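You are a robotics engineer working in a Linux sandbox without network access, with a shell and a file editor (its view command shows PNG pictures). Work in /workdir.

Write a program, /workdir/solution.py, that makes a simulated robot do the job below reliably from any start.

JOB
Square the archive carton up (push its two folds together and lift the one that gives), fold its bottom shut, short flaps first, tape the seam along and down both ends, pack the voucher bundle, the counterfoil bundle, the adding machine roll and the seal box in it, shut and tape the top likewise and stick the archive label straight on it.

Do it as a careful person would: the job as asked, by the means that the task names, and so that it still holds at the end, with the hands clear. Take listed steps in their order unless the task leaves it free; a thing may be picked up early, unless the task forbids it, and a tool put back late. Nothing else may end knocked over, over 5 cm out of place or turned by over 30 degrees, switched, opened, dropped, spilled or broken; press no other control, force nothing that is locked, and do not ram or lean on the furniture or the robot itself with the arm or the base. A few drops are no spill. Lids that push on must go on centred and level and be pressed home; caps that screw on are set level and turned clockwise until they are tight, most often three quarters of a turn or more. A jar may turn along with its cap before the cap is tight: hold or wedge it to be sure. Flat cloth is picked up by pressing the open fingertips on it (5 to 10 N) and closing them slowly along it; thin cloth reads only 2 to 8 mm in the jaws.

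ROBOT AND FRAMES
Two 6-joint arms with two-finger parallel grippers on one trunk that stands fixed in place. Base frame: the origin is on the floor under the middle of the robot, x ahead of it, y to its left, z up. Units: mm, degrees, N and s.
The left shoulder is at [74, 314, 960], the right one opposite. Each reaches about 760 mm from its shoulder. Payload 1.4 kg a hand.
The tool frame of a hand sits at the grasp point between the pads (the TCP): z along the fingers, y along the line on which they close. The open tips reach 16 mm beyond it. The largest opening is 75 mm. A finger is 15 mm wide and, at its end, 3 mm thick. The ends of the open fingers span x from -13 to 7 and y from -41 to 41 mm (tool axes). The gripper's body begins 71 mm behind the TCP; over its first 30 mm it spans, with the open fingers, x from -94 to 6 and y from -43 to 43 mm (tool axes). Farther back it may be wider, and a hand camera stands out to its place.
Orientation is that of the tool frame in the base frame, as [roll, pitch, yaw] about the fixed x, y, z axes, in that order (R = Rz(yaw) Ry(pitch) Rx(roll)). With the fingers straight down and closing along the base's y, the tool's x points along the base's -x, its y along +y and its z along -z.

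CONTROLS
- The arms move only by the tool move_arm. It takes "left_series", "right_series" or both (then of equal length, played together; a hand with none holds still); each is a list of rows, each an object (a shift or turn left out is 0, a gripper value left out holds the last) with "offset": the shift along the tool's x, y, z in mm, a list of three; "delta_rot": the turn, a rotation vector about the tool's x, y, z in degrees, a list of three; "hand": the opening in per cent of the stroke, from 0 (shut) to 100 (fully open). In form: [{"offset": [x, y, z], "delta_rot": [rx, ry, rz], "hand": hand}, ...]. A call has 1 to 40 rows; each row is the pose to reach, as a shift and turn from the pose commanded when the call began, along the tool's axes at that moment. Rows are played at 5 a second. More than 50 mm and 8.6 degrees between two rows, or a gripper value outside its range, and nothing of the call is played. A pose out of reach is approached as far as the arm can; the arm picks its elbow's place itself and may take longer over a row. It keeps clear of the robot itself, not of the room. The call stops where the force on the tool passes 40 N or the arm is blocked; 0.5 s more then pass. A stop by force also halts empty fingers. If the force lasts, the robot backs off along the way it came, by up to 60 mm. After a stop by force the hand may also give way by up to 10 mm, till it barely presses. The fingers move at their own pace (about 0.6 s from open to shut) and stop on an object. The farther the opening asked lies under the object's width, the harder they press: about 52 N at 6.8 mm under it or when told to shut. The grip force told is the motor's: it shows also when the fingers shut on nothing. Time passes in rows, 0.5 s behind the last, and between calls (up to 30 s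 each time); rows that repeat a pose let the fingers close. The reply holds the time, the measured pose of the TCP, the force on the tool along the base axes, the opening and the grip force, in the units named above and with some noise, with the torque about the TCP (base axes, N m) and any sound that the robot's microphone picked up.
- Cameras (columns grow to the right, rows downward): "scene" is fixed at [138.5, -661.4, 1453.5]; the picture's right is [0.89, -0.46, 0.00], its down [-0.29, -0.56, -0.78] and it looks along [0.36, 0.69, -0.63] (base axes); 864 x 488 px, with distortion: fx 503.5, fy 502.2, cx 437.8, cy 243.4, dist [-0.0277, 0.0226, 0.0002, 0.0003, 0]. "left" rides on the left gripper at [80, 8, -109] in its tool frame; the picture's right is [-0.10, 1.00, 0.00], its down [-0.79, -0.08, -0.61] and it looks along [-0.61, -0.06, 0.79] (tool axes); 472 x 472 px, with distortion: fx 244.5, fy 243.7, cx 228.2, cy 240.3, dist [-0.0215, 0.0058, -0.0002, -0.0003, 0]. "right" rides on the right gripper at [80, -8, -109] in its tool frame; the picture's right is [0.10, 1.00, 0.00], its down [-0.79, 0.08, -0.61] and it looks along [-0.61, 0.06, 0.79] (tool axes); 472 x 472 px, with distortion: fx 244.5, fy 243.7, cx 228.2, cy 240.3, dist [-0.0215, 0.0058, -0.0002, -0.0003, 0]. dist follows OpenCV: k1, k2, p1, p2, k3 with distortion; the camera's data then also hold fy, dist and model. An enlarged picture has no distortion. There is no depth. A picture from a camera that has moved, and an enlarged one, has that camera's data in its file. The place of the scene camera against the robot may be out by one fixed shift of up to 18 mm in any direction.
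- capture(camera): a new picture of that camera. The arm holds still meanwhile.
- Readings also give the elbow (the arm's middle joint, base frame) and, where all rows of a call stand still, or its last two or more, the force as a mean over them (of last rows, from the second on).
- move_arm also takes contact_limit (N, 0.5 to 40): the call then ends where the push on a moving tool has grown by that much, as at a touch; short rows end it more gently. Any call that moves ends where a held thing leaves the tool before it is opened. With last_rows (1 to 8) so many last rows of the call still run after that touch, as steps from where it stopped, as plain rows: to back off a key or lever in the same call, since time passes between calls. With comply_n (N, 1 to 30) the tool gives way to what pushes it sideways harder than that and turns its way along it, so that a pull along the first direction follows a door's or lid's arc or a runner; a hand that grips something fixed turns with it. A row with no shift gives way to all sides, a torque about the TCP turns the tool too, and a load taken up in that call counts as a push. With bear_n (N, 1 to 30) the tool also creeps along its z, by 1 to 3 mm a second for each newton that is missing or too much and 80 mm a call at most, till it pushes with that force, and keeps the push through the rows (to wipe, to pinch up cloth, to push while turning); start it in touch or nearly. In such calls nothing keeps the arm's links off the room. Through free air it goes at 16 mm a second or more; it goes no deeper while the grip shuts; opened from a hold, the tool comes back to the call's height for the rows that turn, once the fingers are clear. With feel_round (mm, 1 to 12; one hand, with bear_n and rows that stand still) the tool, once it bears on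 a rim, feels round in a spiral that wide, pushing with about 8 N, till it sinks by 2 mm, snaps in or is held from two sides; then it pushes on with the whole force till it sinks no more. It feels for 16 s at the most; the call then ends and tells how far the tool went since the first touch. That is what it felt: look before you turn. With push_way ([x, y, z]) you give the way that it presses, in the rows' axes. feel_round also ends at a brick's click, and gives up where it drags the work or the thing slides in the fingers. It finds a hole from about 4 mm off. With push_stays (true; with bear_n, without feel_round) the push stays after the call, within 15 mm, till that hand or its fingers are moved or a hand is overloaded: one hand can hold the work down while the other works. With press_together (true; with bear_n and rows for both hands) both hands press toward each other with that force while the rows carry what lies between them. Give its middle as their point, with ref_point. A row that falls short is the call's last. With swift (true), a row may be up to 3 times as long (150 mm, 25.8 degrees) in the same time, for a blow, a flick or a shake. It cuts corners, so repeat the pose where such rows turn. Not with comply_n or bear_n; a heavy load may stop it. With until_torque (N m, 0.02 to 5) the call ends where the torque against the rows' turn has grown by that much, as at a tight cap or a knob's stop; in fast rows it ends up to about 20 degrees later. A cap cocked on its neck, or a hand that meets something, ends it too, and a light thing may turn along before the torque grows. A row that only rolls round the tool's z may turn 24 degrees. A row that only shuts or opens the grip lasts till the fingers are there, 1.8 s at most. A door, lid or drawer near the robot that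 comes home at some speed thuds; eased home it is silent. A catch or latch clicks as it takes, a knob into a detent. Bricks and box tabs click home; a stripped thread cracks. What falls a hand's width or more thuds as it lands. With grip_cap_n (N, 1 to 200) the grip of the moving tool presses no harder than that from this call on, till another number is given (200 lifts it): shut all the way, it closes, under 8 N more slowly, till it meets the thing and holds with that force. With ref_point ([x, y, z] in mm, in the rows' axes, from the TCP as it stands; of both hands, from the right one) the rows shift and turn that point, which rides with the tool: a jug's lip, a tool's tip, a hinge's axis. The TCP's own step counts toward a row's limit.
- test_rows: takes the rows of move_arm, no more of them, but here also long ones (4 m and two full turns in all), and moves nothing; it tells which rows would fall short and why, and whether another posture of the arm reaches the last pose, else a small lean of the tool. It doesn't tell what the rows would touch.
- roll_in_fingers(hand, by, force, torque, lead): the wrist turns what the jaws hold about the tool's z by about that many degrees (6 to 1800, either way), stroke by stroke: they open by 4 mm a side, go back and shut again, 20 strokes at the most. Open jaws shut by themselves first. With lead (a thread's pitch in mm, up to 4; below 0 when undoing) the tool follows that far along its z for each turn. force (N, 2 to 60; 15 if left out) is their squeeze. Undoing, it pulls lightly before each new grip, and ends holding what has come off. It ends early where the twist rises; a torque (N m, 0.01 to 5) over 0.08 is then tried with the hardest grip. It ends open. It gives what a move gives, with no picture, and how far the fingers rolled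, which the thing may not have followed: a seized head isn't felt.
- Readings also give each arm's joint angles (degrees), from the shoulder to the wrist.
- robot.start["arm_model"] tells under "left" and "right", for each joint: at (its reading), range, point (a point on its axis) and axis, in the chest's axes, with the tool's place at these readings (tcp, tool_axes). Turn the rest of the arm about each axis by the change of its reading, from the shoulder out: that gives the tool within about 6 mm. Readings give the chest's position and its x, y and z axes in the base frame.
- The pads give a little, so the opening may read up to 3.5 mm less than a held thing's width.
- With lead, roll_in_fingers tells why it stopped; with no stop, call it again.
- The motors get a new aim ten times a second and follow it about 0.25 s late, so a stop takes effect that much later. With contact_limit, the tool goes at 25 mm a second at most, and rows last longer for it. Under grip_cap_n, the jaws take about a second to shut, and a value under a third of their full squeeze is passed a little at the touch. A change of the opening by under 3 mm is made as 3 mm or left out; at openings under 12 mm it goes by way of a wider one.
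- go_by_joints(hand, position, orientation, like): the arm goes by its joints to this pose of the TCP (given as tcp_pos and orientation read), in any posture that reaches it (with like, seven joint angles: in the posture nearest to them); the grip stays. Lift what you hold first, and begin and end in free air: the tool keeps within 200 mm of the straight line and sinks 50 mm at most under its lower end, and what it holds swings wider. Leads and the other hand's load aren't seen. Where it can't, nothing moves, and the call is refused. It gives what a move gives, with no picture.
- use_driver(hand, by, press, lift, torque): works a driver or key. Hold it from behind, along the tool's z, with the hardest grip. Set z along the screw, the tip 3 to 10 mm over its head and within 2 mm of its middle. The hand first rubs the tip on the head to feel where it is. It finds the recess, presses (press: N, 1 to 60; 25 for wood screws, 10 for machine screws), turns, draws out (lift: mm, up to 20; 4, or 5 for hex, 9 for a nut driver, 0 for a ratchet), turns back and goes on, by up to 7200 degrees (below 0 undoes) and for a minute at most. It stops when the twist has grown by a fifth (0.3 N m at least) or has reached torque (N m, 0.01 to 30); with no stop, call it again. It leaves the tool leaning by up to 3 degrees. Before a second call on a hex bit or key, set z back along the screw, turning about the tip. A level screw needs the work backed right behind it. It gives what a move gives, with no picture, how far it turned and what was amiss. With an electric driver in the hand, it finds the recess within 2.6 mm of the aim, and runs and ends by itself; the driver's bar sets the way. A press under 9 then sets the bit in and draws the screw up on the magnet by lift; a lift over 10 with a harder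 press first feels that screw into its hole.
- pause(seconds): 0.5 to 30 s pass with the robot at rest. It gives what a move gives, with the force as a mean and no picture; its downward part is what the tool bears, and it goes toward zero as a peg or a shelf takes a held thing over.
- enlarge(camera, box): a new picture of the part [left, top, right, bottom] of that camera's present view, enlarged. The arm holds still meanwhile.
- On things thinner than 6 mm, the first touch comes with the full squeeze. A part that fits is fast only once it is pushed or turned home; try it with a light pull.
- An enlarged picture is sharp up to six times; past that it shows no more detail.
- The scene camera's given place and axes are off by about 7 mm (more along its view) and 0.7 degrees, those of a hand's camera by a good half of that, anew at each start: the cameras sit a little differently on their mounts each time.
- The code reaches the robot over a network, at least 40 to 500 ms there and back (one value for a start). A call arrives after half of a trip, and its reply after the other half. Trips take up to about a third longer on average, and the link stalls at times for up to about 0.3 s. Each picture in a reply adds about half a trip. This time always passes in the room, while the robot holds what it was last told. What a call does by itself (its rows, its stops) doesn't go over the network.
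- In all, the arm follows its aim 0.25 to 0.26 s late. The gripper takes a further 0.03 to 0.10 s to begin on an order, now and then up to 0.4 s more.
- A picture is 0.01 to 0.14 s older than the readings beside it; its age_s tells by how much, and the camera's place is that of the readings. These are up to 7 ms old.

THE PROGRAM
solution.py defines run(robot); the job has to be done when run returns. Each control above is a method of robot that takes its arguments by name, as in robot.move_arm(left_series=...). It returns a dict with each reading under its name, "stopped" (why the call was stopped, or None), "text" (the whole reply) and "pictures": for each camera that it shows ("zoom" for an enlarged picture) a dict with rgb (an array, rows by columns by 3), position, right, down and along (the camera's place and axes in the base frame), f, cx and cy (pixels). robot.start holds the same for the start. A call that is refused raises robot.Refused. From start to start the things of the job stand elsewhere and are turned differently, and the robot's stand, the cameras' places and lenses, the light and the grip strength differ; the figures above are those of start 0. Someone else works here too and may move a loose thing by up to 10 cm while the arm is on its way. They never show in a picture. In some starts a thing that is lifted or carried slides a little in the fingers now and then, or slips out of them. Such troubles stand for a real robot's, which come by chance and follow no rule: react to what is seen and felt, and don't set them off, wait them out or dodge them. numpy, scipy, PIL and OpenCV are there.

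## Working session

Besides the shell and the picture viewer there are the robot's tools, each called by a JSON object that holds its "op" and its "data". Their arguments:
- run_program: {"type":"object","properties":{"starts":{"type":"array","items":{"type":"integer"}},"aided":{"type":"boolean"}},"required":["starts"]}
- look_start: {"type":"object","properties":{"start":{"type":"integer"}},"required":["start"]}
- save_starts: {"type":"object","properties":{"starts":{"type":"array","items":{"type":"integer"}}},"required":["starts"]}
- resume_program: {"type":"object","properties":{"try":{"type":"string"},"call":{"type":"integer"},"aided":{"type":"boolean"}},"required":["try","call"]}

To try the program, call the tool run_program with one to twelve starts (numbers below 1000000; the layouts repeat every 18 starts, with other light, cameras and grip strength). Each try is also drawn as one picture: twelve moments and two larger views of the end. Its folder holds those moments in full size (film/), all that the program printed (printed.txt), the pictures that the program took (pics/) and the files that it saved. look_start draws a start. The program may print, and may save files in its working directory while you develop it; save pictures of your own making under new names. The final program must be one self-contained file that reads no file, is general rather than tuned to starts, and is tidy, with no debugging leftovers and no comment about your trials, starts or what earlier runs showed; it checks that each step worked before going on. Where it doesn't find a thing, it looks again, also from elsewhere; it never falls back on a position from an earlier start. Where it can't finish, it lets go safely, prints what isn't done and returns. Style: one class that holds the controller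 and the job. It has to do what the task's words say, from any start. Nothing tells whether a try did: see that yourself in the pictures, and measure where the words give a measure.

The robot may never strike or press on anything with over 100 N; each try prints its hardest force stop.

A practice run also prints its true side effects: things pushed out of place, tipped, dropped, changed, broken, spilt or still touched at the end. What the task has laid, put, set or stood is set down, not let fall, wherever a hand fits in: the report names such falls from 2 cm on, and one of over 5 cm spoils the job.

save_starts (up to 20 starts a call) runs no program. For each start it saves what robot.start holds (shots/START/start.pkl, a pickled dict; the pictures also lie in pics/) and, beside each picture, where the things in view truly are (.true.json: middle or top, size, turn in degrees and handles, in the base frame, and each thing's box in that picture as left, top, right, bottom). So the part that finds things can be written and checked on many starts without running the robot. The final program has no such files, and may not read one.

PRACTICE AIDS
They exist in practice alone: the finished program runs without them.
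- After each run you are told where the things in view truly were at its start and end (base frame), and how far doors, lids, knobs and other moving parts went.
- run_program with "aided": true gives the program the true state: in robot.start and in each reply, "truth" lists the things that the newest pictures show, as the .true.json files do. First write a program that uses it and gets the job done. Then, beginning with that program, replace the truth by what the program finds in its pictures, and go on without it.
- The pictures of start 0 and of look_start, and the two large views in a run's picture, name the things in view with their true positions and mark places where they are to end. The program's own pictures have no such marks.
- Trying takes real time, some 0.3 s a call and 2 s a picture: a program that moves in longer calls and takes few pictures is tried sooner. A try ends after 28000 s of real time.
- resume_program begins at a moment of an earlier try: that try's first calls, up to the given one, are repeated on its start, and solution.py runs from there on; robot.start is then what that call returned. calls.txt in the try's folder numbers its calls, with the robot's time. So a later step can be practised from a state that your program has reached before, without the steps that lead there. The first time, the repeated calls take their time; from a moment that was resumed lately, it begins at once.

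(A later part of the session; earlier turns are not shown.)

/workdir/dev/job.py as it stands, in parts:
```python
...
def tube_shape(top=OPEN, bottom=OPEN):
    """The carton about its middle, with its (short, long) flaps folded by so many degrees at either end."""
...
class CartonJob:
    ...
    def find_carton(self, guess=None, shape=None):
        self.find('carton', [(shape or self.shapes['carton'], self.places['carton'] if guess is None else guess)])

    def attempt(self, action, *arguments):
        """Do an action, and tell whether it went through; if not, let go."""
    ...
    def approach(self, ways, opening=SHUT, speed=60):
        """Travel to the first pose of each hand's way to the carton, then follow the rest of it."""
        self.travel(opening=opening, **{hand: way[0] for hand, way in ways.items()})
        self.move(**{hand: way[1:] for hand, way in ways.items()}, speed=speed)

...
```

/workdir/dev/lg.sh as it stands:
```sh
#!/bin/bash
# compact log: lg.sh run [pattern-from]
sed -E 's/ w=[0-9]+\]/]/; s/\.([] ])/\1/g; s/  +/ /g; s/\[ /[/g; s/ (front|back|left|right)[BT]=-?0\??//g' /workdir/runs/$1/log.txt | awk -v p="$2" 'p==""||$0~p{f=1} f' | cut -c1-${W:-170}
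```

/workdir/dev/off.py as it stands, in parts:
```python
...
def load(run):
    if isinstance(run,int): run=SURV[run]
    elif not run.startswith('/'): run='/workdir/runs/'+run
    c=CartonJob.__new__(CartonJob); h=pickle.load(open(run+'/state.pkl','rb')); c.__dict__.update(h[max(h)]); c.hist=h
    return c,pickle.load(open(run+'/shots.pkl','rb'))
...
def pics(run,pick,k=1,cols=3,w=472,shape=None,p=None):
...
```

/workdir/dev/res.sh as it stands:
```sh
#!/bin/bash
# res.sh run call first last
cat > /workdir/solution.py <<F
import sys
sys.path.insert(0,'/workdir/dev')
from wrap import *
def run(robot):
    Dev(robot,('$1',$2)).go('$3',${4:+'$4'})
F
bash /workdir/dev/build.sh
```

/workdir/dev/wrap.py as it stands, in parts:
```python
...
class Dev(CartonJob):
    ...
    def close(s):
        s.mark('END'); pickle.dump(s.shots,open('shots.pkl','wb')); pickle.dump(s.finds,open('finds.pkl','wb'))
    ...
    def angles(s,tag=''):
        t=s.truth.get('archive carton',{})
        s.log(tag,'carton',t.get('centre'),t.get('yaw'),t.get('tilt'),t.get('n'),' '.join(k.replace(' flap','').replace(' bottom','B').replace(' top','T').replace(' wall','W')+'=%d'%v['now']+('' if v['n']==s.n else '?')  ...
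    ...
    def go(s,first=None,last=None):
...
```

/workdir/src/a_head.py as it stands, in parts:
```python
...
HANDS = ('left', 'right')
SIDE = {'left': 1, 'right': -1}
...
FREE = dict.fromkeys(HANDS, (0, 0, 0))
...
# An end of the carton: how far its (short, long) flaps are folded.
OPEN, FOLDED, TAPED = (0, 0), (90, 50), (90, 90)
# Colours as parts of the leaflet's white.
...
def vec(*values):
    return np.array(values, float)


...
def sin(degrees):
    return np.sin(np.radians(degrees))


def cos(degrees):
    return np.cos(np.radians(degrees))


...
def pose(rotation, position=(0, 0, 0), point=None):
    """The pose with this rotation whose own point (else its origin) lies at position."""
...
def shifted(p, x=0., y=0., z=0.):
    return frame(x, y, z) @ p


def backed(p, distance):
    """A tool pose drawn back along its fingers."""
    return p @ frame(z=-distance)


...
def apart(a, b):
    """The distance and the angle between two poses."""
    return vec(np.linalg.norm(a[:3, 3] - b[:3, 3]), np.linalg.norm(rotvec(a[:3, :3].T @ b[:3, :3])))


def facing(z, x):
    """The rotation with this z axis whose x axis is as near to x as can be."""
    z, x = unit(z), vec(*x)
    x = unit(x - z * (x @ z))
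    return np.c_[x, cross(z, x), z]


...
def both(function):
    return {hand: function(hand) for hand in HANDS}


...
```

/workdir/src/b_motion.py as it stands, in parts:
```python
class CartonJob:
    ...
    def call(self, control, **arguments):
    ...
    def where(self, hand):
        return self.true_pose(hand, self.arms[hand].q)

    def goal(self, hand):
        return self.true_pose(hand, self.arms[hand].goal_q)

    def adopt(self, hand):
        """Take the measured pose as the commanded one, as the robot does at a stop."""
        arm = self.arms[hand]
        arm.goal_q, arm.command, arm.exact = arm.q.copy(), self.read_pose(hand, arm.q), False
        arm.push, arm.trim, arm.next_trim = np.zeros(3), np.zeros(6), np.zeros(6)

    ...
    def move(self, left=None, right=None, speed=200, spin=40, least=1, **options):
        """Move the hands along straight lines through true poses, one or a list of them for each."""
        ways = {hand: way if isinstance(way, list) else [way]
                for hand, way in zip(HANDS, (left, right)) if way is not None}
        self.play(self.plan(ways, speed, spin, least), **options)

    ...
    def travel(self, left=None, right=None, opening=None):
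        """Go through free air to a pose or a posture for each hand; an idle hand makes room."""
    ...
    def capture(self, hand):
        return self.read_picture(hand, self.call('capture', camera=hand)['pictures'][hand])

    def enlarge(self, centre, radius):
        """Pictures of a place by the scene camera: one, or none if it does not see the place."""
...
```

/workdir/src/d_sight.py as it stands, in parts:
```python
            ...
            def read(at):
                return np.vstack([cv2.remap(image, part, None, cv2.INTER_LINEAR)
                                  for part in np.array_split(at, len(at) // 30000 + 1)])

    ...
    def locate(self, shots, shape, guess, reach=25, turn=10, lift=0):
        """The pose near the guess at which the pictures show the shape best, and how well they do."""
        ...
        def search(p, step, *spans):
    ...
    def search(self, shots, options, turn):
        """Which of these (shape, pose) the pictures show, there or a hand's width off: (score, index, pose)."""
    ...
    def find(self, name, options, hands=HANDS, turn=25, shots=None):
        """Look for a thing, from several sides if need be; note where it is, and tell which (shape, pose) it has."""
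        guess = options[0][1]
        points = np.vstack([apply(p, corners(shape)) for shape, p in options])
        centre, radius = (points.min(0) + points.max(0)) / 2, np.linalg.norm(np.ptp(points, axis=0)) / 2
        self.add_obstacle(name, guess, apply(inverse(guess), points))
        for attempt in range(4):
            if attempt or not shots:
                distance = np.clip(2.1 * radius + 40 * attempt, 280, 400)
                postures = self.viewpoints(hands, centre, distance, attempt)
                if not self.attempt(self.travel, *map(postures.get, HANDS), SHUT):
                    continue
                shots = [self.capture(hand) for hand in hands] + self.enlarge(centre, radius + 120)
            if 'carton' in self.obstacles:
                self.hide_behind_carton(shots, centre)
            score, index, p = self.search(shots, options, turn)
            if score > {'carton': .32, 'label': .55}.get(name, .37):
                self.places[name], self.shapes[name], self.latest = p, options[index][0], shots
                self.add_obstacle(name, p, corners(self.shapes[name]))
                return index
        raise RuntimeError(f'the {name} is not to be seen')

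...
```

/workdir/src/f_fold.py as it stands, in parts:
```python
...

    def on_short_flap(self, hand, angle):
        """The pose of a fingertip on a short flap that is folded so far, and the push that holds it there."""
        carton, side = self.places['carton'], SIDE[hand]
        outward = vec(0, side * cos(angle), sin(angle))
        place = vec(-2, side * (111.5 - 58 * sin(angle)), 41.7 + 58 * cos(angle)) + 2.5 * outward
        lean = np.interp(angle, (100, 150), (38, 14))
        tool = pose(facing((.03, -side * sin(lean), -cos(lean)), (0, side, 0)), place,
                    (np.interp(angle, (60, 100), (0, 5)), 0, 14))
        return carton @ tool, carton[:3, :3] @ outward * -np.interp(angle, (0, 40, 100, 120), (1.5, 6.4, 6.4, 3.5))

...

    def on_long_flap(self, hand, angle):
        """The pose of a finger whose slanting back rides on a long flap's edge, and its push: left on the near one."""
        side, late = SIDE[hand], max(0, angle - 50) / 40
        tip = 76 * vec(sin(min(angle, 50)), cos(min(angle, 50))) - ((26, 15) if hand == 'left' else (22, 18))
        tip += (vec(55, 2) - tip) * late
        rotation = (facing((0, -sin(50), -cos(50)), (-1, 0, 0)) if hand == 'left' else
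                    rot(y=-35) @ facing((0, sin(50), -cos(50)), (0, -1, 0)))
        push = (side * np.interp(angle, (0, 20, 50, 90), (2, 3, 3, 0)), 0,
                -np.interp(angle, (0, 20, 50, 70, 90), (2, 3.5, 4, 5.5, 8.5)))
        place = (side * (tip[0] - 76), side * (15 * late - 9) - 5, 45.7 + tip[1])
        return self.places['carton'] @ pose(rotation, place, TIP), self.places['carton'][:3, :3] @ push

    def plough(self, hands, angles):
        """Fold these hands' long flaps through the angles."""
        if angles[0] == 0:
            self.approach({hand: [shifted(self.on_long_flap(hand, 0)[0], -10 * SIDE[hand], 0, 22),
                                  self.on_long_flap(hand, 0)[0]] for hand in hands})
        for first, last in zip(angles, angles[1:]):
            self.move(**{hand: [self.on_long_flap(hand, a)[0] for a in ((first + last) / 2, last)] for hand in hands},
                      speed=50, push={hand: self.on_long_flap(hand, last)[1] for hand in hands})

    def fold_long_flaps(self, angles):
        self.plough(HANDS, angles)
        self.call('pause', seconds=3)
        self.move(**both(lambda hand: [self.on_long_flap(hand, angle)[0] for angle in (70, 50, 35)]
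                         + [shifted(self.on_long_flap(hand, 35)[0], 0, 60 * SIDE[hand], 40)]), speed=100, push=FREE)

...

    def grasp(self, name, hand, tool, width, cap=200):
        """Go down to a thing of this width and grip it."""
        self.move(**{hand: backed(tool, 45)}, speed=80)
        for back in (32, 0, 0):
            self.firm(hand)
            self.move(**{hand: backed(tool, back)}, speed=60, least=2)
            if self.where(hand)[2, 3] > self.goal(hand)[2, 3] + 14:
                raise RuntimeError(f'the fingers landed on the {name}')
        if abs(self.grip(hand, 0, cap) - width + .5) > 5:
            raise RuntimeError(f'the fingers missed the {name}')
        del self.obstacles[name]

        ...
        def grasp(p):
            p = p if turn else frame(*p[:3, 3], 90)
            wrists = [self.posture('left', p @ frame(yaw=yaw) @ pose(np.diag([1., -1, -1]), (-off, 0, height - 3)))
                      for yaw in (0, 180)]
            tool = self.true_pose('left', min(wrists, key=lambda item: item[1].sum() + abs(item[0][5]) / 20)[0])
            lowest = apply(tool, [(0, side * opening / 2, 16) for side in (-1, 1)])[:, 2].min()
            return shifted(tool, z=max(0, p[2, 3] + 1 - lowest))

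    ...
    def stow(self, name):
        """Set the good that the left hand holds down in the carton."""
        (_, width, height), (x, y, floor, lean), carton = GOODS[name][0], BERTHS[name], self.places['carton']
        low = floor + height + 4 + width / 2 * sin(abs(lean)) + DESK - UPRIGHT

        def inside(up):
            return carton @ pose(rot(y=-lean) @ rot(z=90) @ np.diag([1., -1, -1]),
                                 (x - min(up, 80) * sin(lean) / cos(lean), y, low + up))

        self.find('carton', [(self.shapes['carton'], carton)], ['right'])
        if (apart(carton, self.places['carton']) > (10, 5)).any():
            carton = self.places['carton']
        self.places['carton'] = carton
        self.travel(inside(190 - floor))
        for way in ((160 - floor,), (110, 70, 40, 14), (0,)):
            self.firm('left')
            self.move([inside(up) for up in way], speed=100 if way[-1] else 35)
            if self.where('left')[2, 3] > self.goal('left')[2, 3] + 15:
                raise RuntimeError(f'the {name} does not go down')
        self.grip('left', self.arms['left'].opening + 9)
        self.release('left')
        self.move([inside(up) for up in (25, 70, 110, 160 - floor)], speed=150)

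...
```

```bash
cd /workdir; W=170 bash dev/lg.sh 085_start69 'MARK tape_bottom' | grep -vE '^\[[0-9]+ t=[0-9]+\] carton' | head -40
```

```text
[120 t=241] MARK tape_bottom
[122 t=250] twist:1166 l p[556 60 898] lag[-0 -1 4] F[5 -2 1] o0 r p[363 -115 903] lag[2 1 0] F[-2 -0 1] o0
[123 t=251] twist:1167 l p[556 60 898] lag[-0 -1 4] F[1 0 0] o0 r p[363 -115 903] lag[2 0 0] F[-1 -1 0] o0
[124 t=254] twist:1168 l p[430 95 903] lag[-3 -1 -1] F[-1 1 1] o0 r p[489 -156 903] lag[0 2 -0] F[-4 -0 -0] o0
[125 t=256] twist:1170 l p[430 95 903] lag[-3 -0 -1] F[-0 -0 0] o0 r p[489 -155 904] lag[0 1 -1] F[-1 -0 -1] o0
[126 t=257] twist:1171 l p[440 120 969] lag[1 1 3] F[-1 0 -2] o0 r p[474 -181 969] lag[1 0 4] F[-2 0 -1] o0
[130 t=260] score 0.47 0 from guess [6.4 1.7]
[130 t=260] FOUND carton 0 [460.1 -23.7 871.3] 60.7 err [-3.6 8.2] -1.3 age 0
[133 t=265] score 0.42 0 from guess [2.4 1 ]
[133 t=265] FOUND gun 0 [582.3 -360.8 791 ] -90.5 err [-6.7 4.2] 0.5 age 0
[134 t=268] grasp:1273 r p[564 -309 841] lag[0 -0 -1] F[-4 -0 0] o42
[135 t=269] grasp:1276 r p[563 -309 826] lag[0 0 1] F[6 1 0] o42
[136 t=271] grasp:1276 r p[564 -309 799] lag[-1 0 -4] F[0 1 1] o42
[137 t=272] grasp:1276 r p[564 -309 795] lag[-0 0 -0] F[1 -0 0] o42
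[139 t=276] take_gun:1374 r p[555 -308 922] lag[-2 -1 3] F[3 -2 -4] o25
[140 t=276] STOP move_arm stopped in row 1 (right hand): the held thing left the tool; the commanded pose is now the measured one
[140 t=276] l p [336.5 377.6 954.6] lag [0 0 0] 0.0 F [-0.4 -0.2 -0.9] op 0.0
[140 t=276] r p [569.9 -312.2 945 ] lag [0 0 0] 0.0 F [1.4 -0.5 1.2] op 0.0
[140 t=276] TROUBLE RuntimeError: stopped in row 1 (right hand): the held thing left the tool; the commanded pose is now the measured one [('lay_tape', 1396), ('travel', 
[146 t=282] score 0.47 1 from guess [0.8 0.5]
[146 t=282] FOUND carton 1 [459.6 -24.3 871.3] 60.2 err [-4.1 7.5] -1.8 age 0
[149 t=290] score 0.26 0 from guess [8.6 10.7]
[152 t=294] score 0.24 0 from guess [141 1.2]
[155 t=297] score 0.25 0 from guess [133.3 13.2]
[158 t=300] score 0.27 0 from guess [139.1 9.5]
[158 t=300] TROUBLE RuntimeError: the gun is not to be seen [('take_gun', 1370), ('hover', 1264), ('find', 40)]
[161 t=304] score 0.26 0 from guess [81.1 23.7]
[164 t=309] score 0.24 0 from guess [85.2 6.2]
[167 t=312] score 0.27 0 from guess [99.1 14.7]
[170 t=315] score 0.26 0 from guess [100.8 14.9]
[170 t=315] TROUBLE RuntimeError: the gun is not to be seen [('take_gun', 1370), ('hover', 1264), ('find', 40)]
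[173 t=319] score 0.28 0 from guess [2.7 10.6]
[176 t=324] score 0.27 0 from guess [90 7.9]
[179 t=327] score 0.25 0 from guess [138.1 12.9]
[182 t=330] score 0.28 0 from guess [82.8 2 ]
[182 t=330] TROUBLE RuntimeError: the gun is not to be seen [('take_gun', 1370), ('hover', 1264), ('find', 40)]
[185 t=334] score 0.29 0 from guess [59.8 18.1]
[188 t=338] score 0.24 0 from guess [65.5 4.7]
[191 t=341] score 0.25 0 from guess [151.9 21.4]
[194 t=344] score 0.28 0 from guess [83.2 1.2]
```

```bash
cd /workdir; rm -rf src_085; cp -r src src_085; python - <<'E'
import re
p='src/f_fold.py'; s=open(p).read()
a=s.index('    def on_short_flap'); b=s.index('    def on_long_flap')
s=s[:a]+'''    def on_short_flap(self, hand, angle, tilt):
        """The pose of a fingertip on a short flap that is folded so far, and the push that holds it there."""
        carton, side = self.places['carton'], SIDE[hand]
        outward = vec(0, side * cos(angle), sin(angle))
        place = vec(-2, side * (111.5 - 58 * sin(angle)), 41.7 + 58 * cos(angle)) + 2.5 * outward
        lean = np.interp(angle, (100, 150), (38, 14))
        tool = pose(facing((tilt, -side * sin(lean), -cos(lean)), (0, side, 0)), place,
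                    (np.interp(angle, (60, 100), (0, 5)), 0, 14))
        return carton @ tool, carton[:3, :3] @ outward * -np.interp(angle, (0, 40, 100, 120), (1.5, 6.4, 6.4, 3.5))

    def fold_short_flaps(self, over):
        """Fold both short flaps; the hands named bend theirs far over, so that it stays down, and let go."""
        def on(hand, angle):
            return self.on_short_flap(hand, angle, .03) if hand in over else self.on_short_flap(hand, .97 * angle, .17)

        def fold(hands, angles, **options):
            for first, last in zip(angles, angles[1:]):
                self.move(**{hand: [on(hand, angle)[0] for angle in np.linspace(first, last, 4)[1:]] for hand in hands},
                          speed=50, push={hand: on(hand, last)[1] for hand in hands}, **options)

        def away(hand, angle, y, z):
            return shifted(on(hand, angle)[0], *self.places['carton'][:3, :3] @ (0, SIDE[hand] * y, z))

        self.approach(both(lambda hand: [away(hand, 0, y, 0) for y in (30, 0)]))
        fold(HANDS, (0, 20, 45, 70, 92))
        fold(over, (92, 122, 142))
        fold(over, (142, 160), hold=10)
        self.move(**{hand: [away(hand, angle, 0, 0) for angle in (140, 120, 100, 80, 55)] + [away(hand, 55, 50, 55)]
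                     for hand in over}, speed=100, push=FREE)

'''+s[b:]
a=s.index('    def fold_long_flaps'); b=s.index('    def grasp(self')
s=s[:a]+'''    def fold_long_flaps(self):
        self.plough([hand for hand in HANDS if not self.arms[hand].push.any()], (0, 15, 29))
        self.plough(HANDS, (29, 50, 68, 80, 90))
        self.call('pause', seconds=3)
        self.move(**both(lambda hand: [self.on_long_flap(hand, angle)[0] for angle in (70, 50, 35)]
                         + [shifted(self.on_long_flap(hand, 35)[0], 0, 60 * SIDE[hand], 40)]), speed=100, push=FREE)

    def fold_end(self, fold_short, bottom):
        """Fold the upper end, short flaps first, and go on from what is seen till all four are down."""
        shapes, shape = [tube_shape(top, bottom) for top in (FOLDED, HALF_FOLDED, OPEN)], 2
        for _ in range(4):
            if shape == 1 or self.attempt(fold_short):
                self.attempt(self.fold_long_flaps)
            shape = self.find('carton', [(each, self.places['carton']) for each in shapes])
            if shape == 0:
                return
        raise RuntimeError('the flaps do not stay down')

    def fold_bottom(self):
        def fold_short():
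            self.fold_short_flaps(HANDS)
            self.find_carton(shape=tube_shape(HALF_FOLDED))

        self.fold_end(fold_short, OPEN)

    def fold_top(self):
        """The goods leave room to bend only the right short flap over, so the far long flap traps the left one."""
        def fold_short():
            self.fold_short_flaps(['right'])
            self.plough(['right'], (0, 15, 29))
            self.move([shifted(self.goal('left'), 0, y, z) for y, z in ((5, 15), (30, 70))], push=FREE)

        self.fold_end(fold_short, TAPED)

    def hover(self, name, hand, turn, grasp, opening, height=65):
        """Go above a thing and look again till it is seen to lie there; returns the pose that takes it."""
        before = None
        for _ in range(5):
            place = self.places[name]
            tool = grasp(place)
            self.travel(opening={hand: opening}, **{hand: backed(tool, height)})
            if before is not None and (apart(before, tool) < (12, 15)).all():
                return tool
            before = tool
            self.find(name, [(self.shapes[name], place)], [hand], turn,
                      [self.capture(hand)] + self.enlarge(place[:3, 3], 300))
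        raise RuntimeError(f'the {name} does not stay in its place')

'''+s[b:]
open(p,'w').write(s)
p='src/a_head.py'; s=open(p).read()
s=s.replace("OPEN, FOLDED, TAPED = (0, 0), (90, 50), (90, 90)","OPEN, HALF_FOLDED, FOLDED, TAPED = (0, 0), (90, 0), (90, 50), (90, 90)")
open(p,'w').write(s)
p='src/d_sight.py'; s=open(p).read()
s=s.replace("""            if score > {'carton': .32, 'label': .55}.get(name, .37):""","""            expected = (apart(p, options[index][1]) < (8, 5)).all()
            if score + .06 * expected > {'carton': .32, 'label': .55}.get(name, .37):""")
open(p,'w').write(s)
E
bash dev/build.sh; cat > /tmp/t1.py <<'E'
import sys; sys.path.insert(0,'/workdir/dev')
from off import *
import re
for run in ['085_start60','085_start66','085_start55','085_start56','085_start58','085_start61']:
    c,shots=load(run); finds=pickle.load(open(f'/workdir/runs/{run}/finds.pkl','rb'))
    log=open(f'/workdir/runs/{run}/log.txt').read()
    for tag,bottom in (('tape_bottom',OPEN),('tape_top',TAPED)):
        n=int(re.search(r'\[(\d+) [^\n]*MARK '+tag,log)[1])
        f=[f for f in finds if f[0]==n][-1]; S=[s for s in shots if s.n in f[1]]
        line=[l for l in log.split('\n') if l.startswith(f'[{n} ') and 'backT' in l or l.startswith(f'[{n} ') and 'backB' in l][-1]
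        print(run,tag,[round(c.locate(S,tube_shape(t,bottom),f[2][0][1],24,12)[1],2) for t in (FOLDED,(90,30),(90,15),(90,0),OPEN)],re.findall(r'(?:back|front)[TB]=\S+',line))
E
python /tmp/t1.py
```

```text
085_start60 tape_bottom [np.float64(0.43), np.float64(0.38), np.float64(0.37), np.float64(0.36), np.float64(0.35)] ['backB=51', 'backT=0?', 'frontB=51', 'frontT=1?']
085_start60 tape_top [np.float64(0.4), np.float64(0.41), np.float64(0.39), np.float64(0.39), np.float64(0.35)] ['backB=90?', 'backT=22', 'frontB=90?', 'frontT=12']
085_start66 tape_bottom [np.float64(0.46), np.float64(0.41), np.float64(0.39), np.float64(0.38), np.float64(0.38)] ['backB=51', 'backT=0?', 'frontB=51', 'frontT=1?']
085_start66 tape_top [np.float64(0.39), np.float64(0.4), np.float64(0.38), np.float64(0.39), np.float64(0.37)] ['backB=90?', 'backT=22', 'frontB=90?', 'frontT=12']
085_start55 tape_bottom [np.float64(0.44), np.float64(0.38), np.float64(0.35), np.float64(0.32), np.float64(0.32)] ['backB=51', 'backT=0?', 'frontB=51', 'frontT=0?']
085_start55 tape_top [np.float64(0.44), np.float64(0.38), np.float64(0.35), np.float64(0.32), np.float64(0.29)] ['backB=90', 'backT=51', 'frontB=90?', 'frontT=51']
085_start56 tape_bottom [np.float64(0.44), np.float64(0.38), np.float64(0.36), np.float64(0.34), np.float64(0.33)] ['backB=51', 'backT=0?', 'frontB=51', 'frontT=1?']
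085_start56 tape_top [np.float64(0.37), np.float64(0.37), np.float64(0.34), np.float64(0.32), np.float64(0.31)] ['backB=90', 'backT=44', 'frontB=90?', 'frontT=38']
085_start58 tape_bottom [np.float64(0.49), np.float64(0.44), np.float64(0.42), np.float64(0.41), np.float64(0.38)] ['backB=51', 'backT=0?', 'frontB=51', 'frontT=0?']
085_start58 tape_top [np.float64(0.5), np.float64(0.43), np.float64(0.41), np.float64(0.37), np.float64(0.35)] ['backB=90?', 'backT=51', 'frontB=90?', 'frontT=50']
085_start61 tape_bottom [np.float64(0.42), np.float64(0.36), np.float64(0.35), np.float64(0.33), np.float64(0.33)] ['backB=50', 'backT=0?', 'frontB=51', 'frontT=1?']
085_start61 tape_top [np.float64(0.42), np.float64(0.36), np.float64(0.35), np.float64(0.32), np.float64(0.28)] ['backB=90?', 'backT=51', 'frontB=90?', 'frontT=50']
```

```bash
cd /workdir; for s in 55 56 58 61 69; do W=200 bash dev/lg.sh 085_start$s | grep -E 'plough:1230' | sed -E 's/^\[[0-9]+ t=[0-9]+\] plough:1230//; s/p\[[^]]*\]//g; s/F\[[^]]*\] o0//g; s/lag//g' | tr -d '\n' | sed 's/  */ /g'; echo; done
```

```text
 l [0 0 -5] r [-5 -0 -6] l [0 0 -5] r [-6 -1 -8] l [-3 1 -3] r [2 -1 1] l [3 6 -9] r [-5 -6 -8] l [5 8 -3] r [-7 -7 -10] l [10 6 0] r [-3 -4 -1] r [-6 -1 -8] r [-10 -1 -12] r [-13 -1 -19] l [1 -0 -4] l [-0 -1 -3] l [-1 -0 -0] l [5 6 -8] r [-3 -5 -9] l [8 7 -3] r [-6 -8 -11] l [10 5 1] r [-3 -4 -2] 
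 l [1 -1 -5] r [-5 0 -6] l [1 -0 -5] r [-4 -0 -7] l [-1 -0 -2] r [-0 0 2] l [3 5 -8] r [-6 -5 -7] l [7 7 -4] r [-10 -6 -11] l [8 5 -1] r [-6 -4 -2] r [-1 1 -8] r [-11 0 -15] r [-12 0 -23] l [1 0 -7] l [1 1 -6] l [-1 2 -3] l [4 7 -7] r [1 -7 -9] l [10 8 -7] r [-6 -8 -13] l [0 0 0] r [0 0 0] 
 l [0 1 -5] r [-7 1 -8] l [-1 0 -3] r [-7 0 -10] l [-4 0 -1] r [1 0 -1] l [2 6 -9] r [-6 -4 -8] l [5 9 -4] r [-7 -6 -8] l [10 9 -1] r [-5 -3 -2] r [-6 -1 -8] r [-10 -1 -14] r [-2 -2 -10] l [-2 -1 -4] l [-3 -1 -3] l [-2 -1 -2] l [3 5 -8] r [-2 -7 -9] l [6 9 -4] r [-6 -8 -11] l [9 8 -1] r [-2 -4 -2] 
 l [2 0 -3] r [-5 -2 -4] l [1 -0 -3] r [-5 -1 -6] l [-4 -0 1] r [3 -1 2] l [3 6 -8] r [-4 -5 -6] l [7 8 -2] r [-6 -7 -9] l [9 4 2] r [-3 -3 -0] r [-5 -1 -4] r [-9 -1 -10] r [1 -1 -5] l [-0 -1 -5] l [-1 -1 -3] l [-2 -1 -0] l [2 5 -5] r [-0 -7 -7] l [6 6 -2] r [-4 -8 -10] l [10 5 1] r [-1 -4 -0] 
 l [-0 1 -5] r [-5 0 -7] l [-1 1 -5] r [-6 -0 -8] l [-4 0 -1] r [1 0 1] l [3 6 -10] r [-5 -5 -7] l [5 9 -4] r [-7 -7 -10] l [11 10 -2] r [-4 -4 -1] 
```

```bash
cd /workdir; python - <<'E'
p='src/f_fold.py'; s=open(p).read()
s=s.replace("""                      speed=50, push={hand: self.on_long_flap(hand, last)[1] for hand in hands})
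""","""                      speed=50, push={hand: self.on_long_flap(hand, last)[1] for hand in hands})
            if any(self.held_up(hand) > 21 for hand in hands):
                raise RuntimeError('a long flap does not give')
""")
s=s.replace("""            if shape == 1 or self.attempt(fold_short):
                self.attempt(self.fold_long_flaps)
            shape = self.find('carton', [(each, self.places['carton']) for each in shapes])
            if shape == 0:
                return
""","""            pressed = (shape < 2 or self.attempt(fold_short)) and self.attempt(self.fold_long_flaps)
            shape = self.find('carton', [(each, self.places['carton']) for each in shapes])
            if pressed and shape == 0:
                return
""")
s=s.replace("if self.where(hand)[2, 3] > self.goal(hand)[2, 3] + 14:","if self.held_up(hand) > 14:")
s=s.replace("if self.where('left')[2, 3] > self.goal('left')[2, 3] + 15:","if self.held_up('left') > 15:")
open(p,'w').write(s)
p='src/b_motion.py'; s=open(p).read()
s=s.replace("""    def adopt(self, hand):""","""    def held_up(self, hand):
        return self.where(hand)[2, 3] - self.goal(hand)[2, 3]

    def adopt(self, hand):""")
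open(p,'w').write(s)
E
bash dev/res.sh 085_start60 287 fold_top fold_top; grep -n "MARK fold_top" runs/085_start66/log.txt runs/085_start56/log.txt; cat dev/dry2.py | head -40
```

```text
runs/085_start66/log.txt:298:[277 t=568 w=963] MARK fold_top
runs/085_start56/log.txt:314:[288 t=543 w=929] MARK fold_top
"""dry run over layouts: no vision, reports misses and clearances per step"""
from off import *
import json
def layout(i):
    T={}
    for f in glob.glob(f'/workdir/shots/{i}/pics/*.true.json'):
        d=json.load(open(f)); d=d if isinstance(d,list) else d.get('things',d)
        for t in d: T[t['name']]=t
    T.setdefault('archive carton',dict(centre=[530,140],yaw=-90)); return T
FOOT={0:675,1:672,3:608,4:704,5:656,7:665,8:625,9:660,13:622,14:607,15:714,16:648}
class Dry(CartonJob):
    def __init__(s,i):
        super().__init__(Fake(i)); s.T=layout(i); s.i=i; s.rep={}; s.step=''
        for a in s.arms.values(): a.flex=0
    def tp(s,n,z,d=90): return frame(*s.T[n]['centre'][:2],z,s.T[n]['yaw']+d)
    def survey(s):
        s.add_obstacle('deck', frame(), ((-150, -500, 600), (150, 500, 890)))
        s.travel(vec(*SURVEY[-1]),vec(*SURVEY[-1]),SHUT); return [None]*20
    def calibrate(s,shots): return LEAFLET
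    def level(s,*a): pass
    def capture(s,h): return None
    def enlarge(s,*a): return []
    def locate(s,shots,shape,guess,*a):
        if shape is LABEL_SHAPE: return (guess if s.step=='stick_label' else s.tp('archive label',840)),1
        if shape is LEAFLET_SHAPE: return pose(LEAFLET[:3,:3],(FOOT.get(s.i,s.T['archive label']['centre'][0]+240)+80,-100,880)),1
        n=[n for n,g in GOODS.items() if shape[0][1]==g[1]][0]; return s.tp(n,762,90*(n=='seal box')),1
    def search(s,shots,options,turn):
        guess=options[0][1]
        if options[0][0] is FLAT_SHAPE and 'carton' not in s.places: guess=s.tp('archive carton',750)
        return 1,0,guess
    def hide_behind_carton(s,*a): pass
    def tape_shows(s): return True
    def grip(s,hand,opening,cap=200):
        super().grip(hand,opening,cap); f=sys._getframe(1)
        if opening==0: s.robot.op[hand]=s.arms[hand].opening=f.f_locals.get('width',{'take_gun':21}.get(f.f_code.co_name,3))
        return s.arms[hand].opening
    def worst(s,key,v,info):
        f=sys._getframe(2)
        while f.f_code.co_name in('move','press','approach','roll','play','plan','travel','fold','<dictcomp>'): f=f.f_back
        k=(f.f_code.co_name,key)
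```

{"op": "resume_program", "data": {"try": "085_start60", "call": 287, "aided": true}}

```text
start 60: the program ran to its end; ended at 700 s after 43 calls; force stops 0; side effects: none; picture: runs/087_start60/film.png
truly, at the start (base frame, mm): archive carton middle [480.0, 90.0, 752.0], turned -90.0 degrees; voucher bundle middle [393.0, 320.0, 776.0], turned -90.0 degrees; archive carton inside top [440.0, 90.0, 828.0], turned -90.0 degrees; counterfoil bundle middle [591.0, 320.0, 774.0], turned -90.0 degrees; adding machine roll middle [492.0, 364.0, 781.0], turned -90.0 degrees; seal box middle [492.0, 276.0, 777.0], turned -90.0 degrees; archive label middle [413.0, -300.0, 837.0], turned -90.0 degrees; label feeder middle [439.0, -300.0, 799.0], turned -90.0 degrees; tape board middle [495.0, -370.0, 764.0], turned -90.0 degrees; red tape gun middle [559.0, -372.0, 791.0], turned -90.0 degrees; archive carton right bottom flap middle [400.0, -95.0, 754.0], turned to -0.0 degrees (shut 90.0, open 0.0); archive carton back bottom flap middle [396.0, -60.0, 761.0], turned to 0.0 degrees (shut 90.0, open 0.0); archive carton right wall middle [480.0, -95.0, 754.0], turned to 2.0 degrees (shut 90.0, open 0.0); goods board middle [495.0, 320.0, 764.0], turned -90.0 degrees; archive carton back wall middle [480.0, -60.0, 761.0], turned to 178.0 degrees (shut 90.0, open 0.0)
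truly, at the end (base frame, mm): archive carton middle [504.0, -29.0, 797.0], turned -92.0 degrees; adding machine roll middle [465.0, -19.0, 804.0], turned 93.0 degrees; archive label middle [413.0, -300.0, 837.0], turned -90.0 degrees; label feeder middle [439.0, -300.0, 799.0], turned -90.0 degrees; tape board middle [495.0, -370.0, 764.0], turned -90.0 degrees; goods board middle [495.0, 320.0, 764.0], turned -90.0 degrees; red tape gun middle [558.0, -370.0, 791.0], turned -90.0 degrees; archive carton right wall middle [424.0, -142.0, 797.0], turned to 87.4 degrees (shut 90.0, open 0.0); archive carton right top flap middle [424.0, -104.0, 838.0], turned to 91.1 degrees (shut 90.0, open 0.0); archive carton right bottom flap middle [424.0, -104.0, 755.0], turned to 89.8 degrees (shut 90.0, open 0.0); archive carton left wall middle [430.0, 82.0, 797.0], turned to 87.4 degrees (shut 90.0, open 0.0); archive carton back top flap middle [381.0, -32.0, 867.0], turned to 51.4 degrees (shut 90.0, open 0.0); archive carton left top flap middle [431.0, 44.0, 840.0], turned to 88.7 degrees (shut 90.0, open 0.0); archive carton back wall middle [351.0, -31.0, 797.0], turned to 92.6 degrees (shut 90.0, open 0.0); archive carton front top flap middle [475.0, -28.0, 868.0], turned to 50.1 degrees (shut 90.0, open 0.0)
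truly, parts that move: archive carton right bottom flap turns from 90 (shut) to 0 (open) degrees: -0 at the start, -0 to 162.9 on the way, 89.8 at the end; archive carton back bottom flap turns from 90 (shut) to 0 (open) degrees: 0 at the start, -7.5 to 90.4 on the way, 90.1 at the end; archive carton right wall turns from 90 (shut) to 0 (open) degrees: 2 at the start, 2 to 135 on the way, 87.4 at the end; archive carton back wall turns from 90 (shut) to 0 (open) degrees: 178 at the start, 45 to 178 on the way, 92.6 at the end; archive carton left bottom flap turns from 90 (shut) to 0 (open) degrees: 0 at the start, 0 to 163.5 on the way, 89.8 at the end; archive carton front bottom flap turns from 90 (shut) to 0 (open) degrees: 0 at the start, 0 to 90.4 on the way, 90.1 at the end; archive carton left wall turns from 90 (shut) to 0 (open) degrees: 2 at the start, 2 to 135 on the way, 87.4 at the end; archive carton left top flap turns from 90 (shut) to 0 (open) degrees: 0 at the start, -1.3 to 106.1 on the way, 88.7 at the end
Trouble: a long flap does not give
```

```bash
cd /workdir; W=200 bash dev/lg.sh 087_start60 | sed -E 's/(back|front|left|right)[BW]=[0-9?]+ ?//g' | head -90
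```

```text
[287 t=610] MARK fold_top
[289 t=614] fold_short_flaps:1211 l p[432 95 908] lag[-0 -4 -0] F[1 0 1] o0 r p[436 -158 908] lag[1 3 0] F[-1 -2 -0] o0
[289 t=614] carton [511.0, -29.0, 797.0] -90.0 90 289 backT=1 leftT=1 rightT=2 
[290 t=615] fold:1205 l p[428 73 905] lag[4 -2 1] F[1 4 2] o0 r p[437 -135 907] lag[-1 0 -2] F[1 -4 2] o0
[290 t=615] carton [511.0, -29.0, 797.0] -90.0 90 290 backT=1 leftT=22 rightT=22 
[291 t=617] fold:1205 l p[429 51 889] lag[3 -2 4] F[2 4 2] o0 r p[436 -111 890] lag[0 -2 3] F[-2 -2 2] o0
[291 t=617] carton [511.0, -29.0, 797.0] -90.0 90 291 backT=1 leftT=49 rightT=50 
[292 t=618] fold:1205 l p[429 40 869] lag[4 -6 6] F[1 3 5] o0 r p[435 -100 869] lag[1 2 4] F[1 -2 4] o0
[292 t=618] carton [511.0, -29.0, 797.0] -90.0 90 292 leftT=78 rightT=76 
[293 t=620] fold:1205 l p[428 32 846] lag[4 -5 10] F[-1 0 3] o0 r p[433 -98 846] lag[3 7 7] F[-0 0 4] o0
[293 t=620] carton [511.0, -29.0, 797.0] -90.0 90 293 leftT=104 rightT=102 
[294 t=621] fold:1205 r p[435 -97 824] lag[1 2 1] F[-2 1 3] o0
[294 t=621] carton [511.0, -29.0, 797.0] -90.0 90 294 leftT=105 rightT=123 
[295 t=623] fold:1205 r p[435 -109 809] lag[1 3 1] F[-1 1 1] o0
[295 t=623] carton [511.0, -29.0, 797.0] -90.0 90 295 leftT=105 rightT=143 
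[296 t=626] fold:1205 r p[436 -124 799] lag[0 3 1] F[-1 2 1] o0
[296 t=626] carton [511.0, -29.0, 797.0] -90.0 90 296 leftT=105 rightT=160 
[297 t=630] fold_short_flaps:1215 r p[437 -157 936] lag[-0 0 4] F[0 -0 -2] o0
[297 t=630] carton [511.0, -29.0, 797.0] -90.0 90 297 leftT=105 rightT=91 
[299 t=634] plough:1233 r p[533 -37 915] lag[-3 -1 -7] F[0 0 2] o0
[299 t=634] carton [511.0, -29.0, 797.0] -90.0 90 299 leftT=106 rightT=91 
[300 t=636] plough:1236 r p[513 -37 913] lag[-2 -1 -7] F[4 -1 4] o0
[300 t=636] carton [511.0, -29.0, 797.0] -90.0 90 300 frontT=13 leftT=106 rightT=91 
[301 t=637] plough:1236 r p[502 -36 913] lag[-9 -2 -14] F[4 -1 5] o0
[301 t=637] carton [503.0, -29.0, 797.0] -91.0 90 301 frontT=15 leftT=105 rightT=91 
[302 t=638] fold_short:1270 l p[432 56 921] lag[0 1 5] F[-0 -0 -1] o0
[302 t=638] carton [503.0, -29.0, 797.0] -91.0 90 302 frontT=15 leftT=87 rightT=91 
[304 t=644] plough:1233 l p[334 -38 923] lag[2 1 -10] F[-3 2 3] o0
[304 t=644] carton [503.0, -29.0, 797.0] -91.0 90 304 backT=2 frontT=15 leftT=87 rightT=91 
[305 t=646] plough:1236 l p[357 -38 919] lag[-1 1 -8] F[-6 2 5] o0
[305 t=646] carton [503.0, -29.0, 797.0] -91.0 90 305 backT=18 frontT=16 leftT=87 rightT=91 
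[306 t=647] plough:1236 l p[376 -38 909] lag[-3 1 -6] F[-2 -0 4] o0
[306 t=647] carton [503.0, -29.0, 797.0] -91.0 90 306 backT=34 frontT=16 leftT=87 rightT=91 
[307 t=649] plough:1236 l p[389 -37 898] lag[4 1 -12] F[-12 4 10] o0 r p[495 -36 911] lag[-22 -3 -29] F[5 -0 7] o0
[307 t=649] carton [504.0, -29.0, 797.0] -92.0 90 307 backT=47 frontT=22 leftT=88 rightT=91 
[307 t=649] TROUBLE RuntimeError: a long flap does not give [('fold_long_flaps', 1243), ('plough', 1239)]
[308 t=650] let_go:1008 l p[384 -38 904] lag[6 1 -6] F[-0 2 3] o0
[308 t=650] carton [504.0, -29.0, 797.0] -92.0 90 308 backT=43 frontT=23 leftT=88 rightT=91 
[309 t=652] let_go:1012 l p[375 -13 981] lag[-1 -1 1] F[-2 1 -2] o0
[309 t=652] carton [504.0, -29.0, 797.0] -92.0 90 309 backT=22 frontT=23 leftT=88 rightT=91 
[310 t=654] let_go:1008 r p[500 -37 919] lag[-8 0 -10] F[2 0 -0] o0
[310 t=654] carton [504.0, -29.0, 797.0] -92.0 90 310 backT=22 frontT=14 leftT=87 rightT=91 
[311 t=656] let_go:1012 r p[476 -61 988] lag[0 1 4] F[1 -0 -1] o0
[311 t=656] carton [504.0, -29.0, 797.0] -92.0 90 311 backT=22 frontT=10 leftT=87 rightT=91 
[315 t=659] score 0.43 0 from guess [8 2.4]
[315 t=659] FOUND carton 0 [429.9 -29.7 797.3] -1.6 err [1.9 -3.3] 0.4 age 0
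[315 t=659] carton [504.0, -29.0, 797.0] -92.0 90 315 backT=22 frontT=10 leftT=87 rightT=91 
[317 t=671] plough:1233 l p[326 -30 914] lag[1 -0 -1] F[1 -1 0] o0 r p[523 -39 912] lag[-0 -0 -3] F[-0 1 0] o0
[317 t=671] carton [504.0, -29.0, 797.0] -92.0 90 317 backT=22 frontT=10 leftT=87 rightT=91 
[318 t=672] plough:1236 l p[354 -27 903] lag[-6 -3 7] F[-5 1 1] o0 r p[503 -38 905] lag[-1 -1 0] F[0 -1 5] o0
[318 t=672] carton [504.0, -29.0, 797.0] -92.0 90 318 backT=31 frontT=23 leftT=88 rightT=91 
[319 t=673] plough:1236 l p[368 -27 895] lag[-3 -4 8] F[-5 1 2] o0 r p[489 -37 900] lag[-3 -1 -1] F[4 -0 4] o0
[319 t=673] carton [504.0, -29.0, 797.0] -92.0 90 319 backT=42 frontT=35 leftT=88 rightT=91 
[320 t=675] plough:1236 l p[384 -28 879] lag[2 -4 7] F[-4 1 3] o0 r p[464 -36 878] lag[1 -1 3] F[4 1 3] o0
[320 t=675] carton [504.0, -29.0, 797.0] -92.0 90 320 backT=59 frontT=58 leftT=88 rightT=91 
[321 t=676] plough:1236 l p[387 -27 875] lag[10 2 -3] F[-4 1 7] o0 r p[461 -38 876] lag[-6 -6 -8] F[3 2 4] o0
[321 t=676] carton [504.0, -29.0, 797.0] -92.0 90 321 backT=64 frontT=61 leftT=89 rightT=91 
[322 t=678] plough:1236 l p[389 -26 867] lag[14 5 -5] F[-5 1 9] o0 r p[459 -42 871] lag[-9 -6 -12] F[4 3 6] o0
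[322 t=678] carton [504.0, -29.0, 797.0] -92.0 90 322 backT=74 frontT=67 leftT=89 rightT=91 
[323 t=679] plough:1236 l p[393 -25 856] lag[16 8 -2] F[-3 -1 7] o0 r p[453 -47 860] lag[-8 -5 -7] F[2 2 7] o0
[323 t=679] carton [504.0, -29.0, 797.0] -92.0 90 323 backT=90 frontT=82 leftT=90 rightT=91 
[325 t=686] fold_long_flaps:1245 l p[371 30 935] lag[1 -1 4] F[-2 0 -1] o0 r p[479 -96 931] lag[0 -2 3] F[-2 -0 -0] o0
[325 t=686] carton [504.0, -29.0, 797.0] -92.0 90 325 backT=51 frontT=50 leftT=88 rightT=91 
[329 t=689] score 0.49 0 from guess [0.7 0 ]
[329 t=689] FOUND carton 0 [430.7 -29.7 797.3] -1.6 err [2.6 -3.3] 0.4 age 0
[329 t=689] carton [504.0, -29.0, 797.0] -92.0 90 329 backT=51 frontT=50 leftT=88 rightT=91 
[330 t=700] MARK END
```

```bash
cd /workdir; ls runs/087_start60/film; python - <<'E'
import cv2,glob
f=sorted(glob.glob('runs/087_start60/film/*'))
print(cv2.imread(f[0]).shape)
E
```

```text
00_0s.png
01_35s.png
02_86s.png
03_112s.png
04_141s.png
05_190s.png
06_236s.png
07_294s.png
08_369s.png
09_459s.png
10_574s.png
11_700s.png
(400, 640, 3)
```

View /workdir/runs/087_start60/film.png

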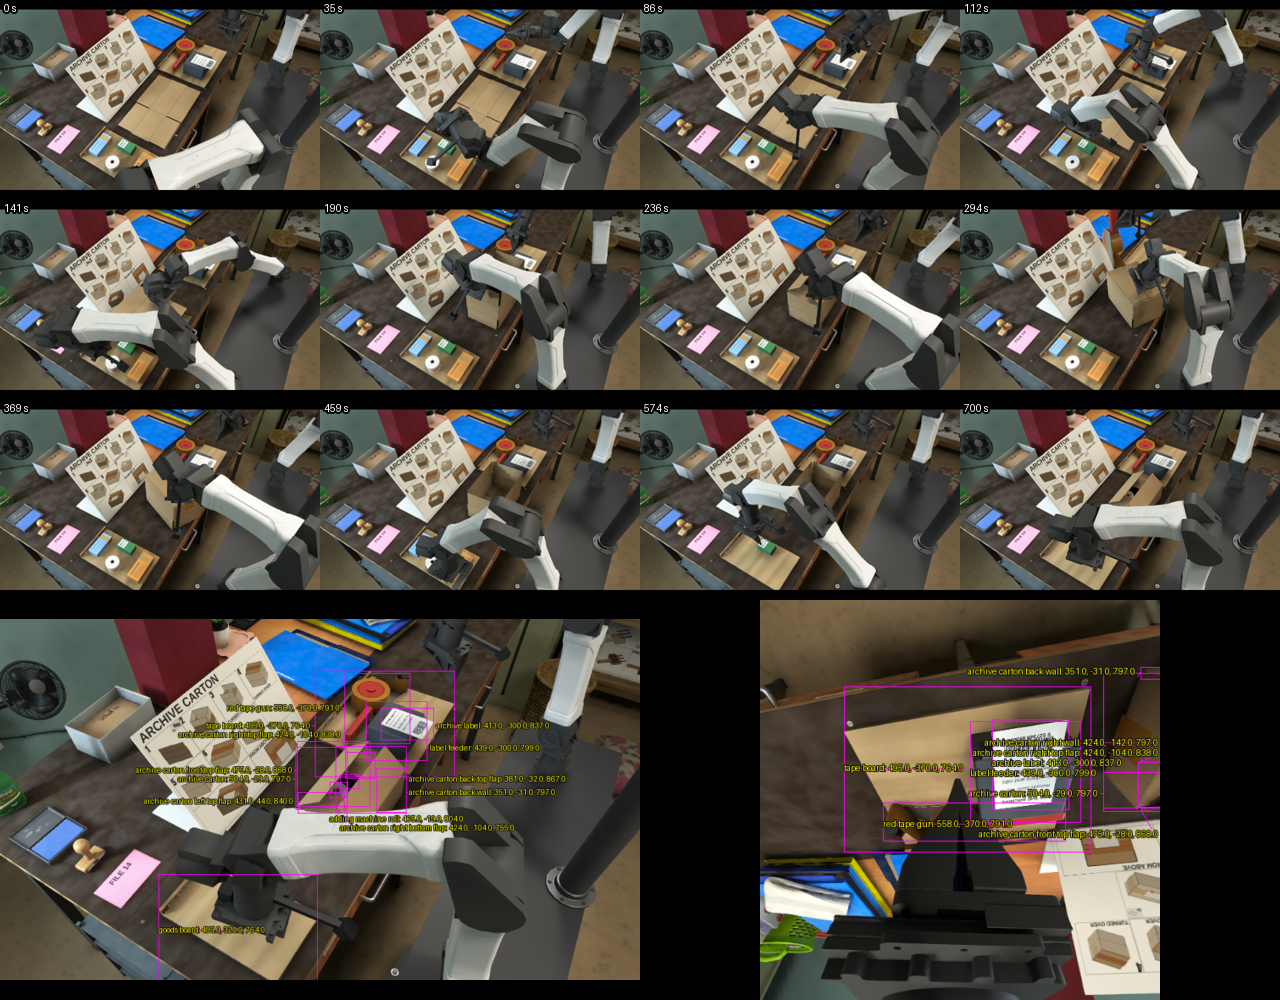

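```bash
cd /workdir; cat > solution.py <<'E'
import sys
sys.path.insert(0,'/workdir/dev')
from wrap import *
def run(robot):
    s=Dev(robot,('085_start60',287))
    def look():
        s.enlarge(s.where('right')[:3,3],90); s.capture('right'); s.capture('left')
    try:
        s.fold_short_flaps(['right'])
        s.plough(['right'],(0,15)); look()
        s.plough(['right'],(15,29)); look()
    finally: s.close()
E
```

```text
(no output)
```

{"op": "resume_program", "data": {"try": "085_start60", "call": 287, "aided": true}}

```text
start 60: the program ran to its end; ended at 640 s after 20 calls; force stops 0; side effects: archive carton left top is still touched; archive carton front top is still touched; picture: runs/088_start60/film.png
truly, at the start (base frame, mm): archive carton middle [480.0, 90.0, 752.0], turned -90.0 degrees; voucher bundle middle [393.0, 320.0, 776.0], turned -90.0 degrees; archive carton inside top [440.0, 90.0, 828.0], turned -90.0 degrees; counterfoil bundle middle [591.0, 320.0, 774.0], turned -90.0 degrees; adding machine roll middle [492.0, 364.0, 781.0], turned -90.0 degrees; seal box middle [492.0, 276.0, 777.0], turned -90.0 degrees; archive label middle [413.0, -300.0, 837.0], turned -90.0 degrees; label feeder middle [439.0, -300.0, 799.0], turned -90.0 degrees; tape board middle [495.0, -370.0, 764.0], turned -90.0 degrees; red tape gun middle [559.0, -372.0, 791.0], turned -90.0 degrees; archive carton right bottom flap middle [400.0, -95.0, 754.0], turned to -0.0 degrees (shut 90.0, open 0.0); archive carton back bottom flap middle [396.0, -60.0, 761.0], turned to 0.0 degrees (shut 90.0, open 0.0); archive carton right wall middle [480.0, -95.0, 754.0], turned to 2.0 degrees (shut 90.0, open 0.0); goods board middle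 [495.0, 320.0, 764.0], turned -90.0 degrees; archive carton back wall middle [480.0, -60.0, 761.0], turned to 178.0 degrees (shut 90.0, open 0.0)
truly, at the end (base frame, mm): archive carton middle [503.0, -29.0, 797.0], turned -91.0 degrees; adding machine roll middle [463.0, -19.0, 804.0], turned 93.0 degrees; seal box middle [400.0, -22.0, 795.0], turned -179.0 degrees; archive label middle [413.0, -300.0, 837.0], turned -90.0 degrees; archive carton left top flap middle [429.0, 45.0, 829.0], turned to 105.1 degrees (shut 90.0, open 0.0); archive carton front top flap middle [492.0, -29.0, 880.0], turned to 16.5 degrees (shut 90.0, open 0.0); archive carton left wall middle [428.0, 82.0, 797.0], turned to 87.4 degrees (shut 90.0, open 0.0); archive carton back top flap middle [349.0, -32.0, 881.0], turned to 0.3 degrees (shut 90.0, open 0.0); archive carton back wall middle [349.0, -32.0, 797.0], turned to 92.6 degrees (shut 90.0, open 0.0); archive carton right top flap middle [423.0, -104.0, 839.0], turned to 90.7 degrees (shut 90.0, open 0.0); archive carton right bottom flap middle [423.0, -104.0, 756.0], turned to 89.9 degrees (shut 90.0, open 0.0); archive carton right wall middle [423.0, -142.0, 797.0], turned to 87.4 degrees (shut 90.0, open 0.0); stationery drawer middle [464.0, 50.0, 637.0], slid to 0.0 (shut 0.0, open 270.0); carton leaflet middle [745.0, 0.0, 883.0], turned -90.0 degrees; label feeder middle [439.0, -300.0, 799.0], turned -90.0 degrees; goods board middle [495.0, 320.0, 764.0], turned -90.0 degrees
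truly, parts that move: archive carton right bottom flap turns from 90 (shut) to 0 (open) degrees: -0 at the start, -0 to 90 on the way, 89.9 at the end; archive carton back bottom flap turns from 90 (shut) to 0 (open) degrees: 0 at the start, 0 to 0 on the way, 0 at the end; archive carton right wall turns from 90 (shut) to 0 (open) degrees: 2 at the start, 2 to 87.4 on the way, 87.4 at the end; archive carton back wall turns from 90 (shut) to 0 (open) degrees: 178 at the start, 92.6 to 178 on the way, 92.6 at the end; archive carton left top flap turns from 90 (shut) to 0 (open) degrees: -1.3 at the start, -1.3 to 105.4 on the way, 105.1 at the end; archive carton right top flap turns from 90 (shut) to 0 (open) degrees: -0 at the start, -0 to 160.2 on the way, 90.7 at the end; archive carton back top flap turns from 90 (shut) to 0 (open) degrees: 1.2 at the start, 0.3 to 1.2 on the way, 0.3 at the end; archive carton left wall turns from 90 (shut) to 0 (open) degrees: 87.4 at the start, 87.4 to 87.4 on the way, 87.4 at the end
```

```bash
cd /workdir; W=200 bash dev/lg.sh 088_start60 | sed -E 's/(back|front|left|right)[BW]=[0-9?]+ ?//g' | tail -8; python - <<'E'
import sys; sys.path.insert(0,'/workdir/dev')
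from off import *
pics('088_start60',lambda s:True,cols=3,w=520)
E
```

```text
[297 t=629] carton [511.0, -29.0, 797.0] -90.0 90 297 leftT=104 rightT=90 
[299 t=634] plough:1233 r p[533 -37 915] lag[-3 -1 -7] F[-0 -2 2] o0
[299 t=634] carton [511.0, -29.0, 797.0] -90.0 90 299 leftT=105 rightT=90 
[300 t=636] plough:1236 r p[515 -37 913] lag[-4 -1 -8] F[5 0 5] o0
[300 t=636] carton [511.0, -29.0, 797.0] -90.0 90 300 frontT=13 leftT=105 rightT=90 
[304 t=638] plough:1236 r p[501 -36 913] lag[-8 -2 -14] F[4 -1 5] o0
[304 t=638] carton [503.0, -29.0, 797.0] -91.0 90 304 frontT=16 leftT=104 rightT=90 
[307 t=638] MARK END
```

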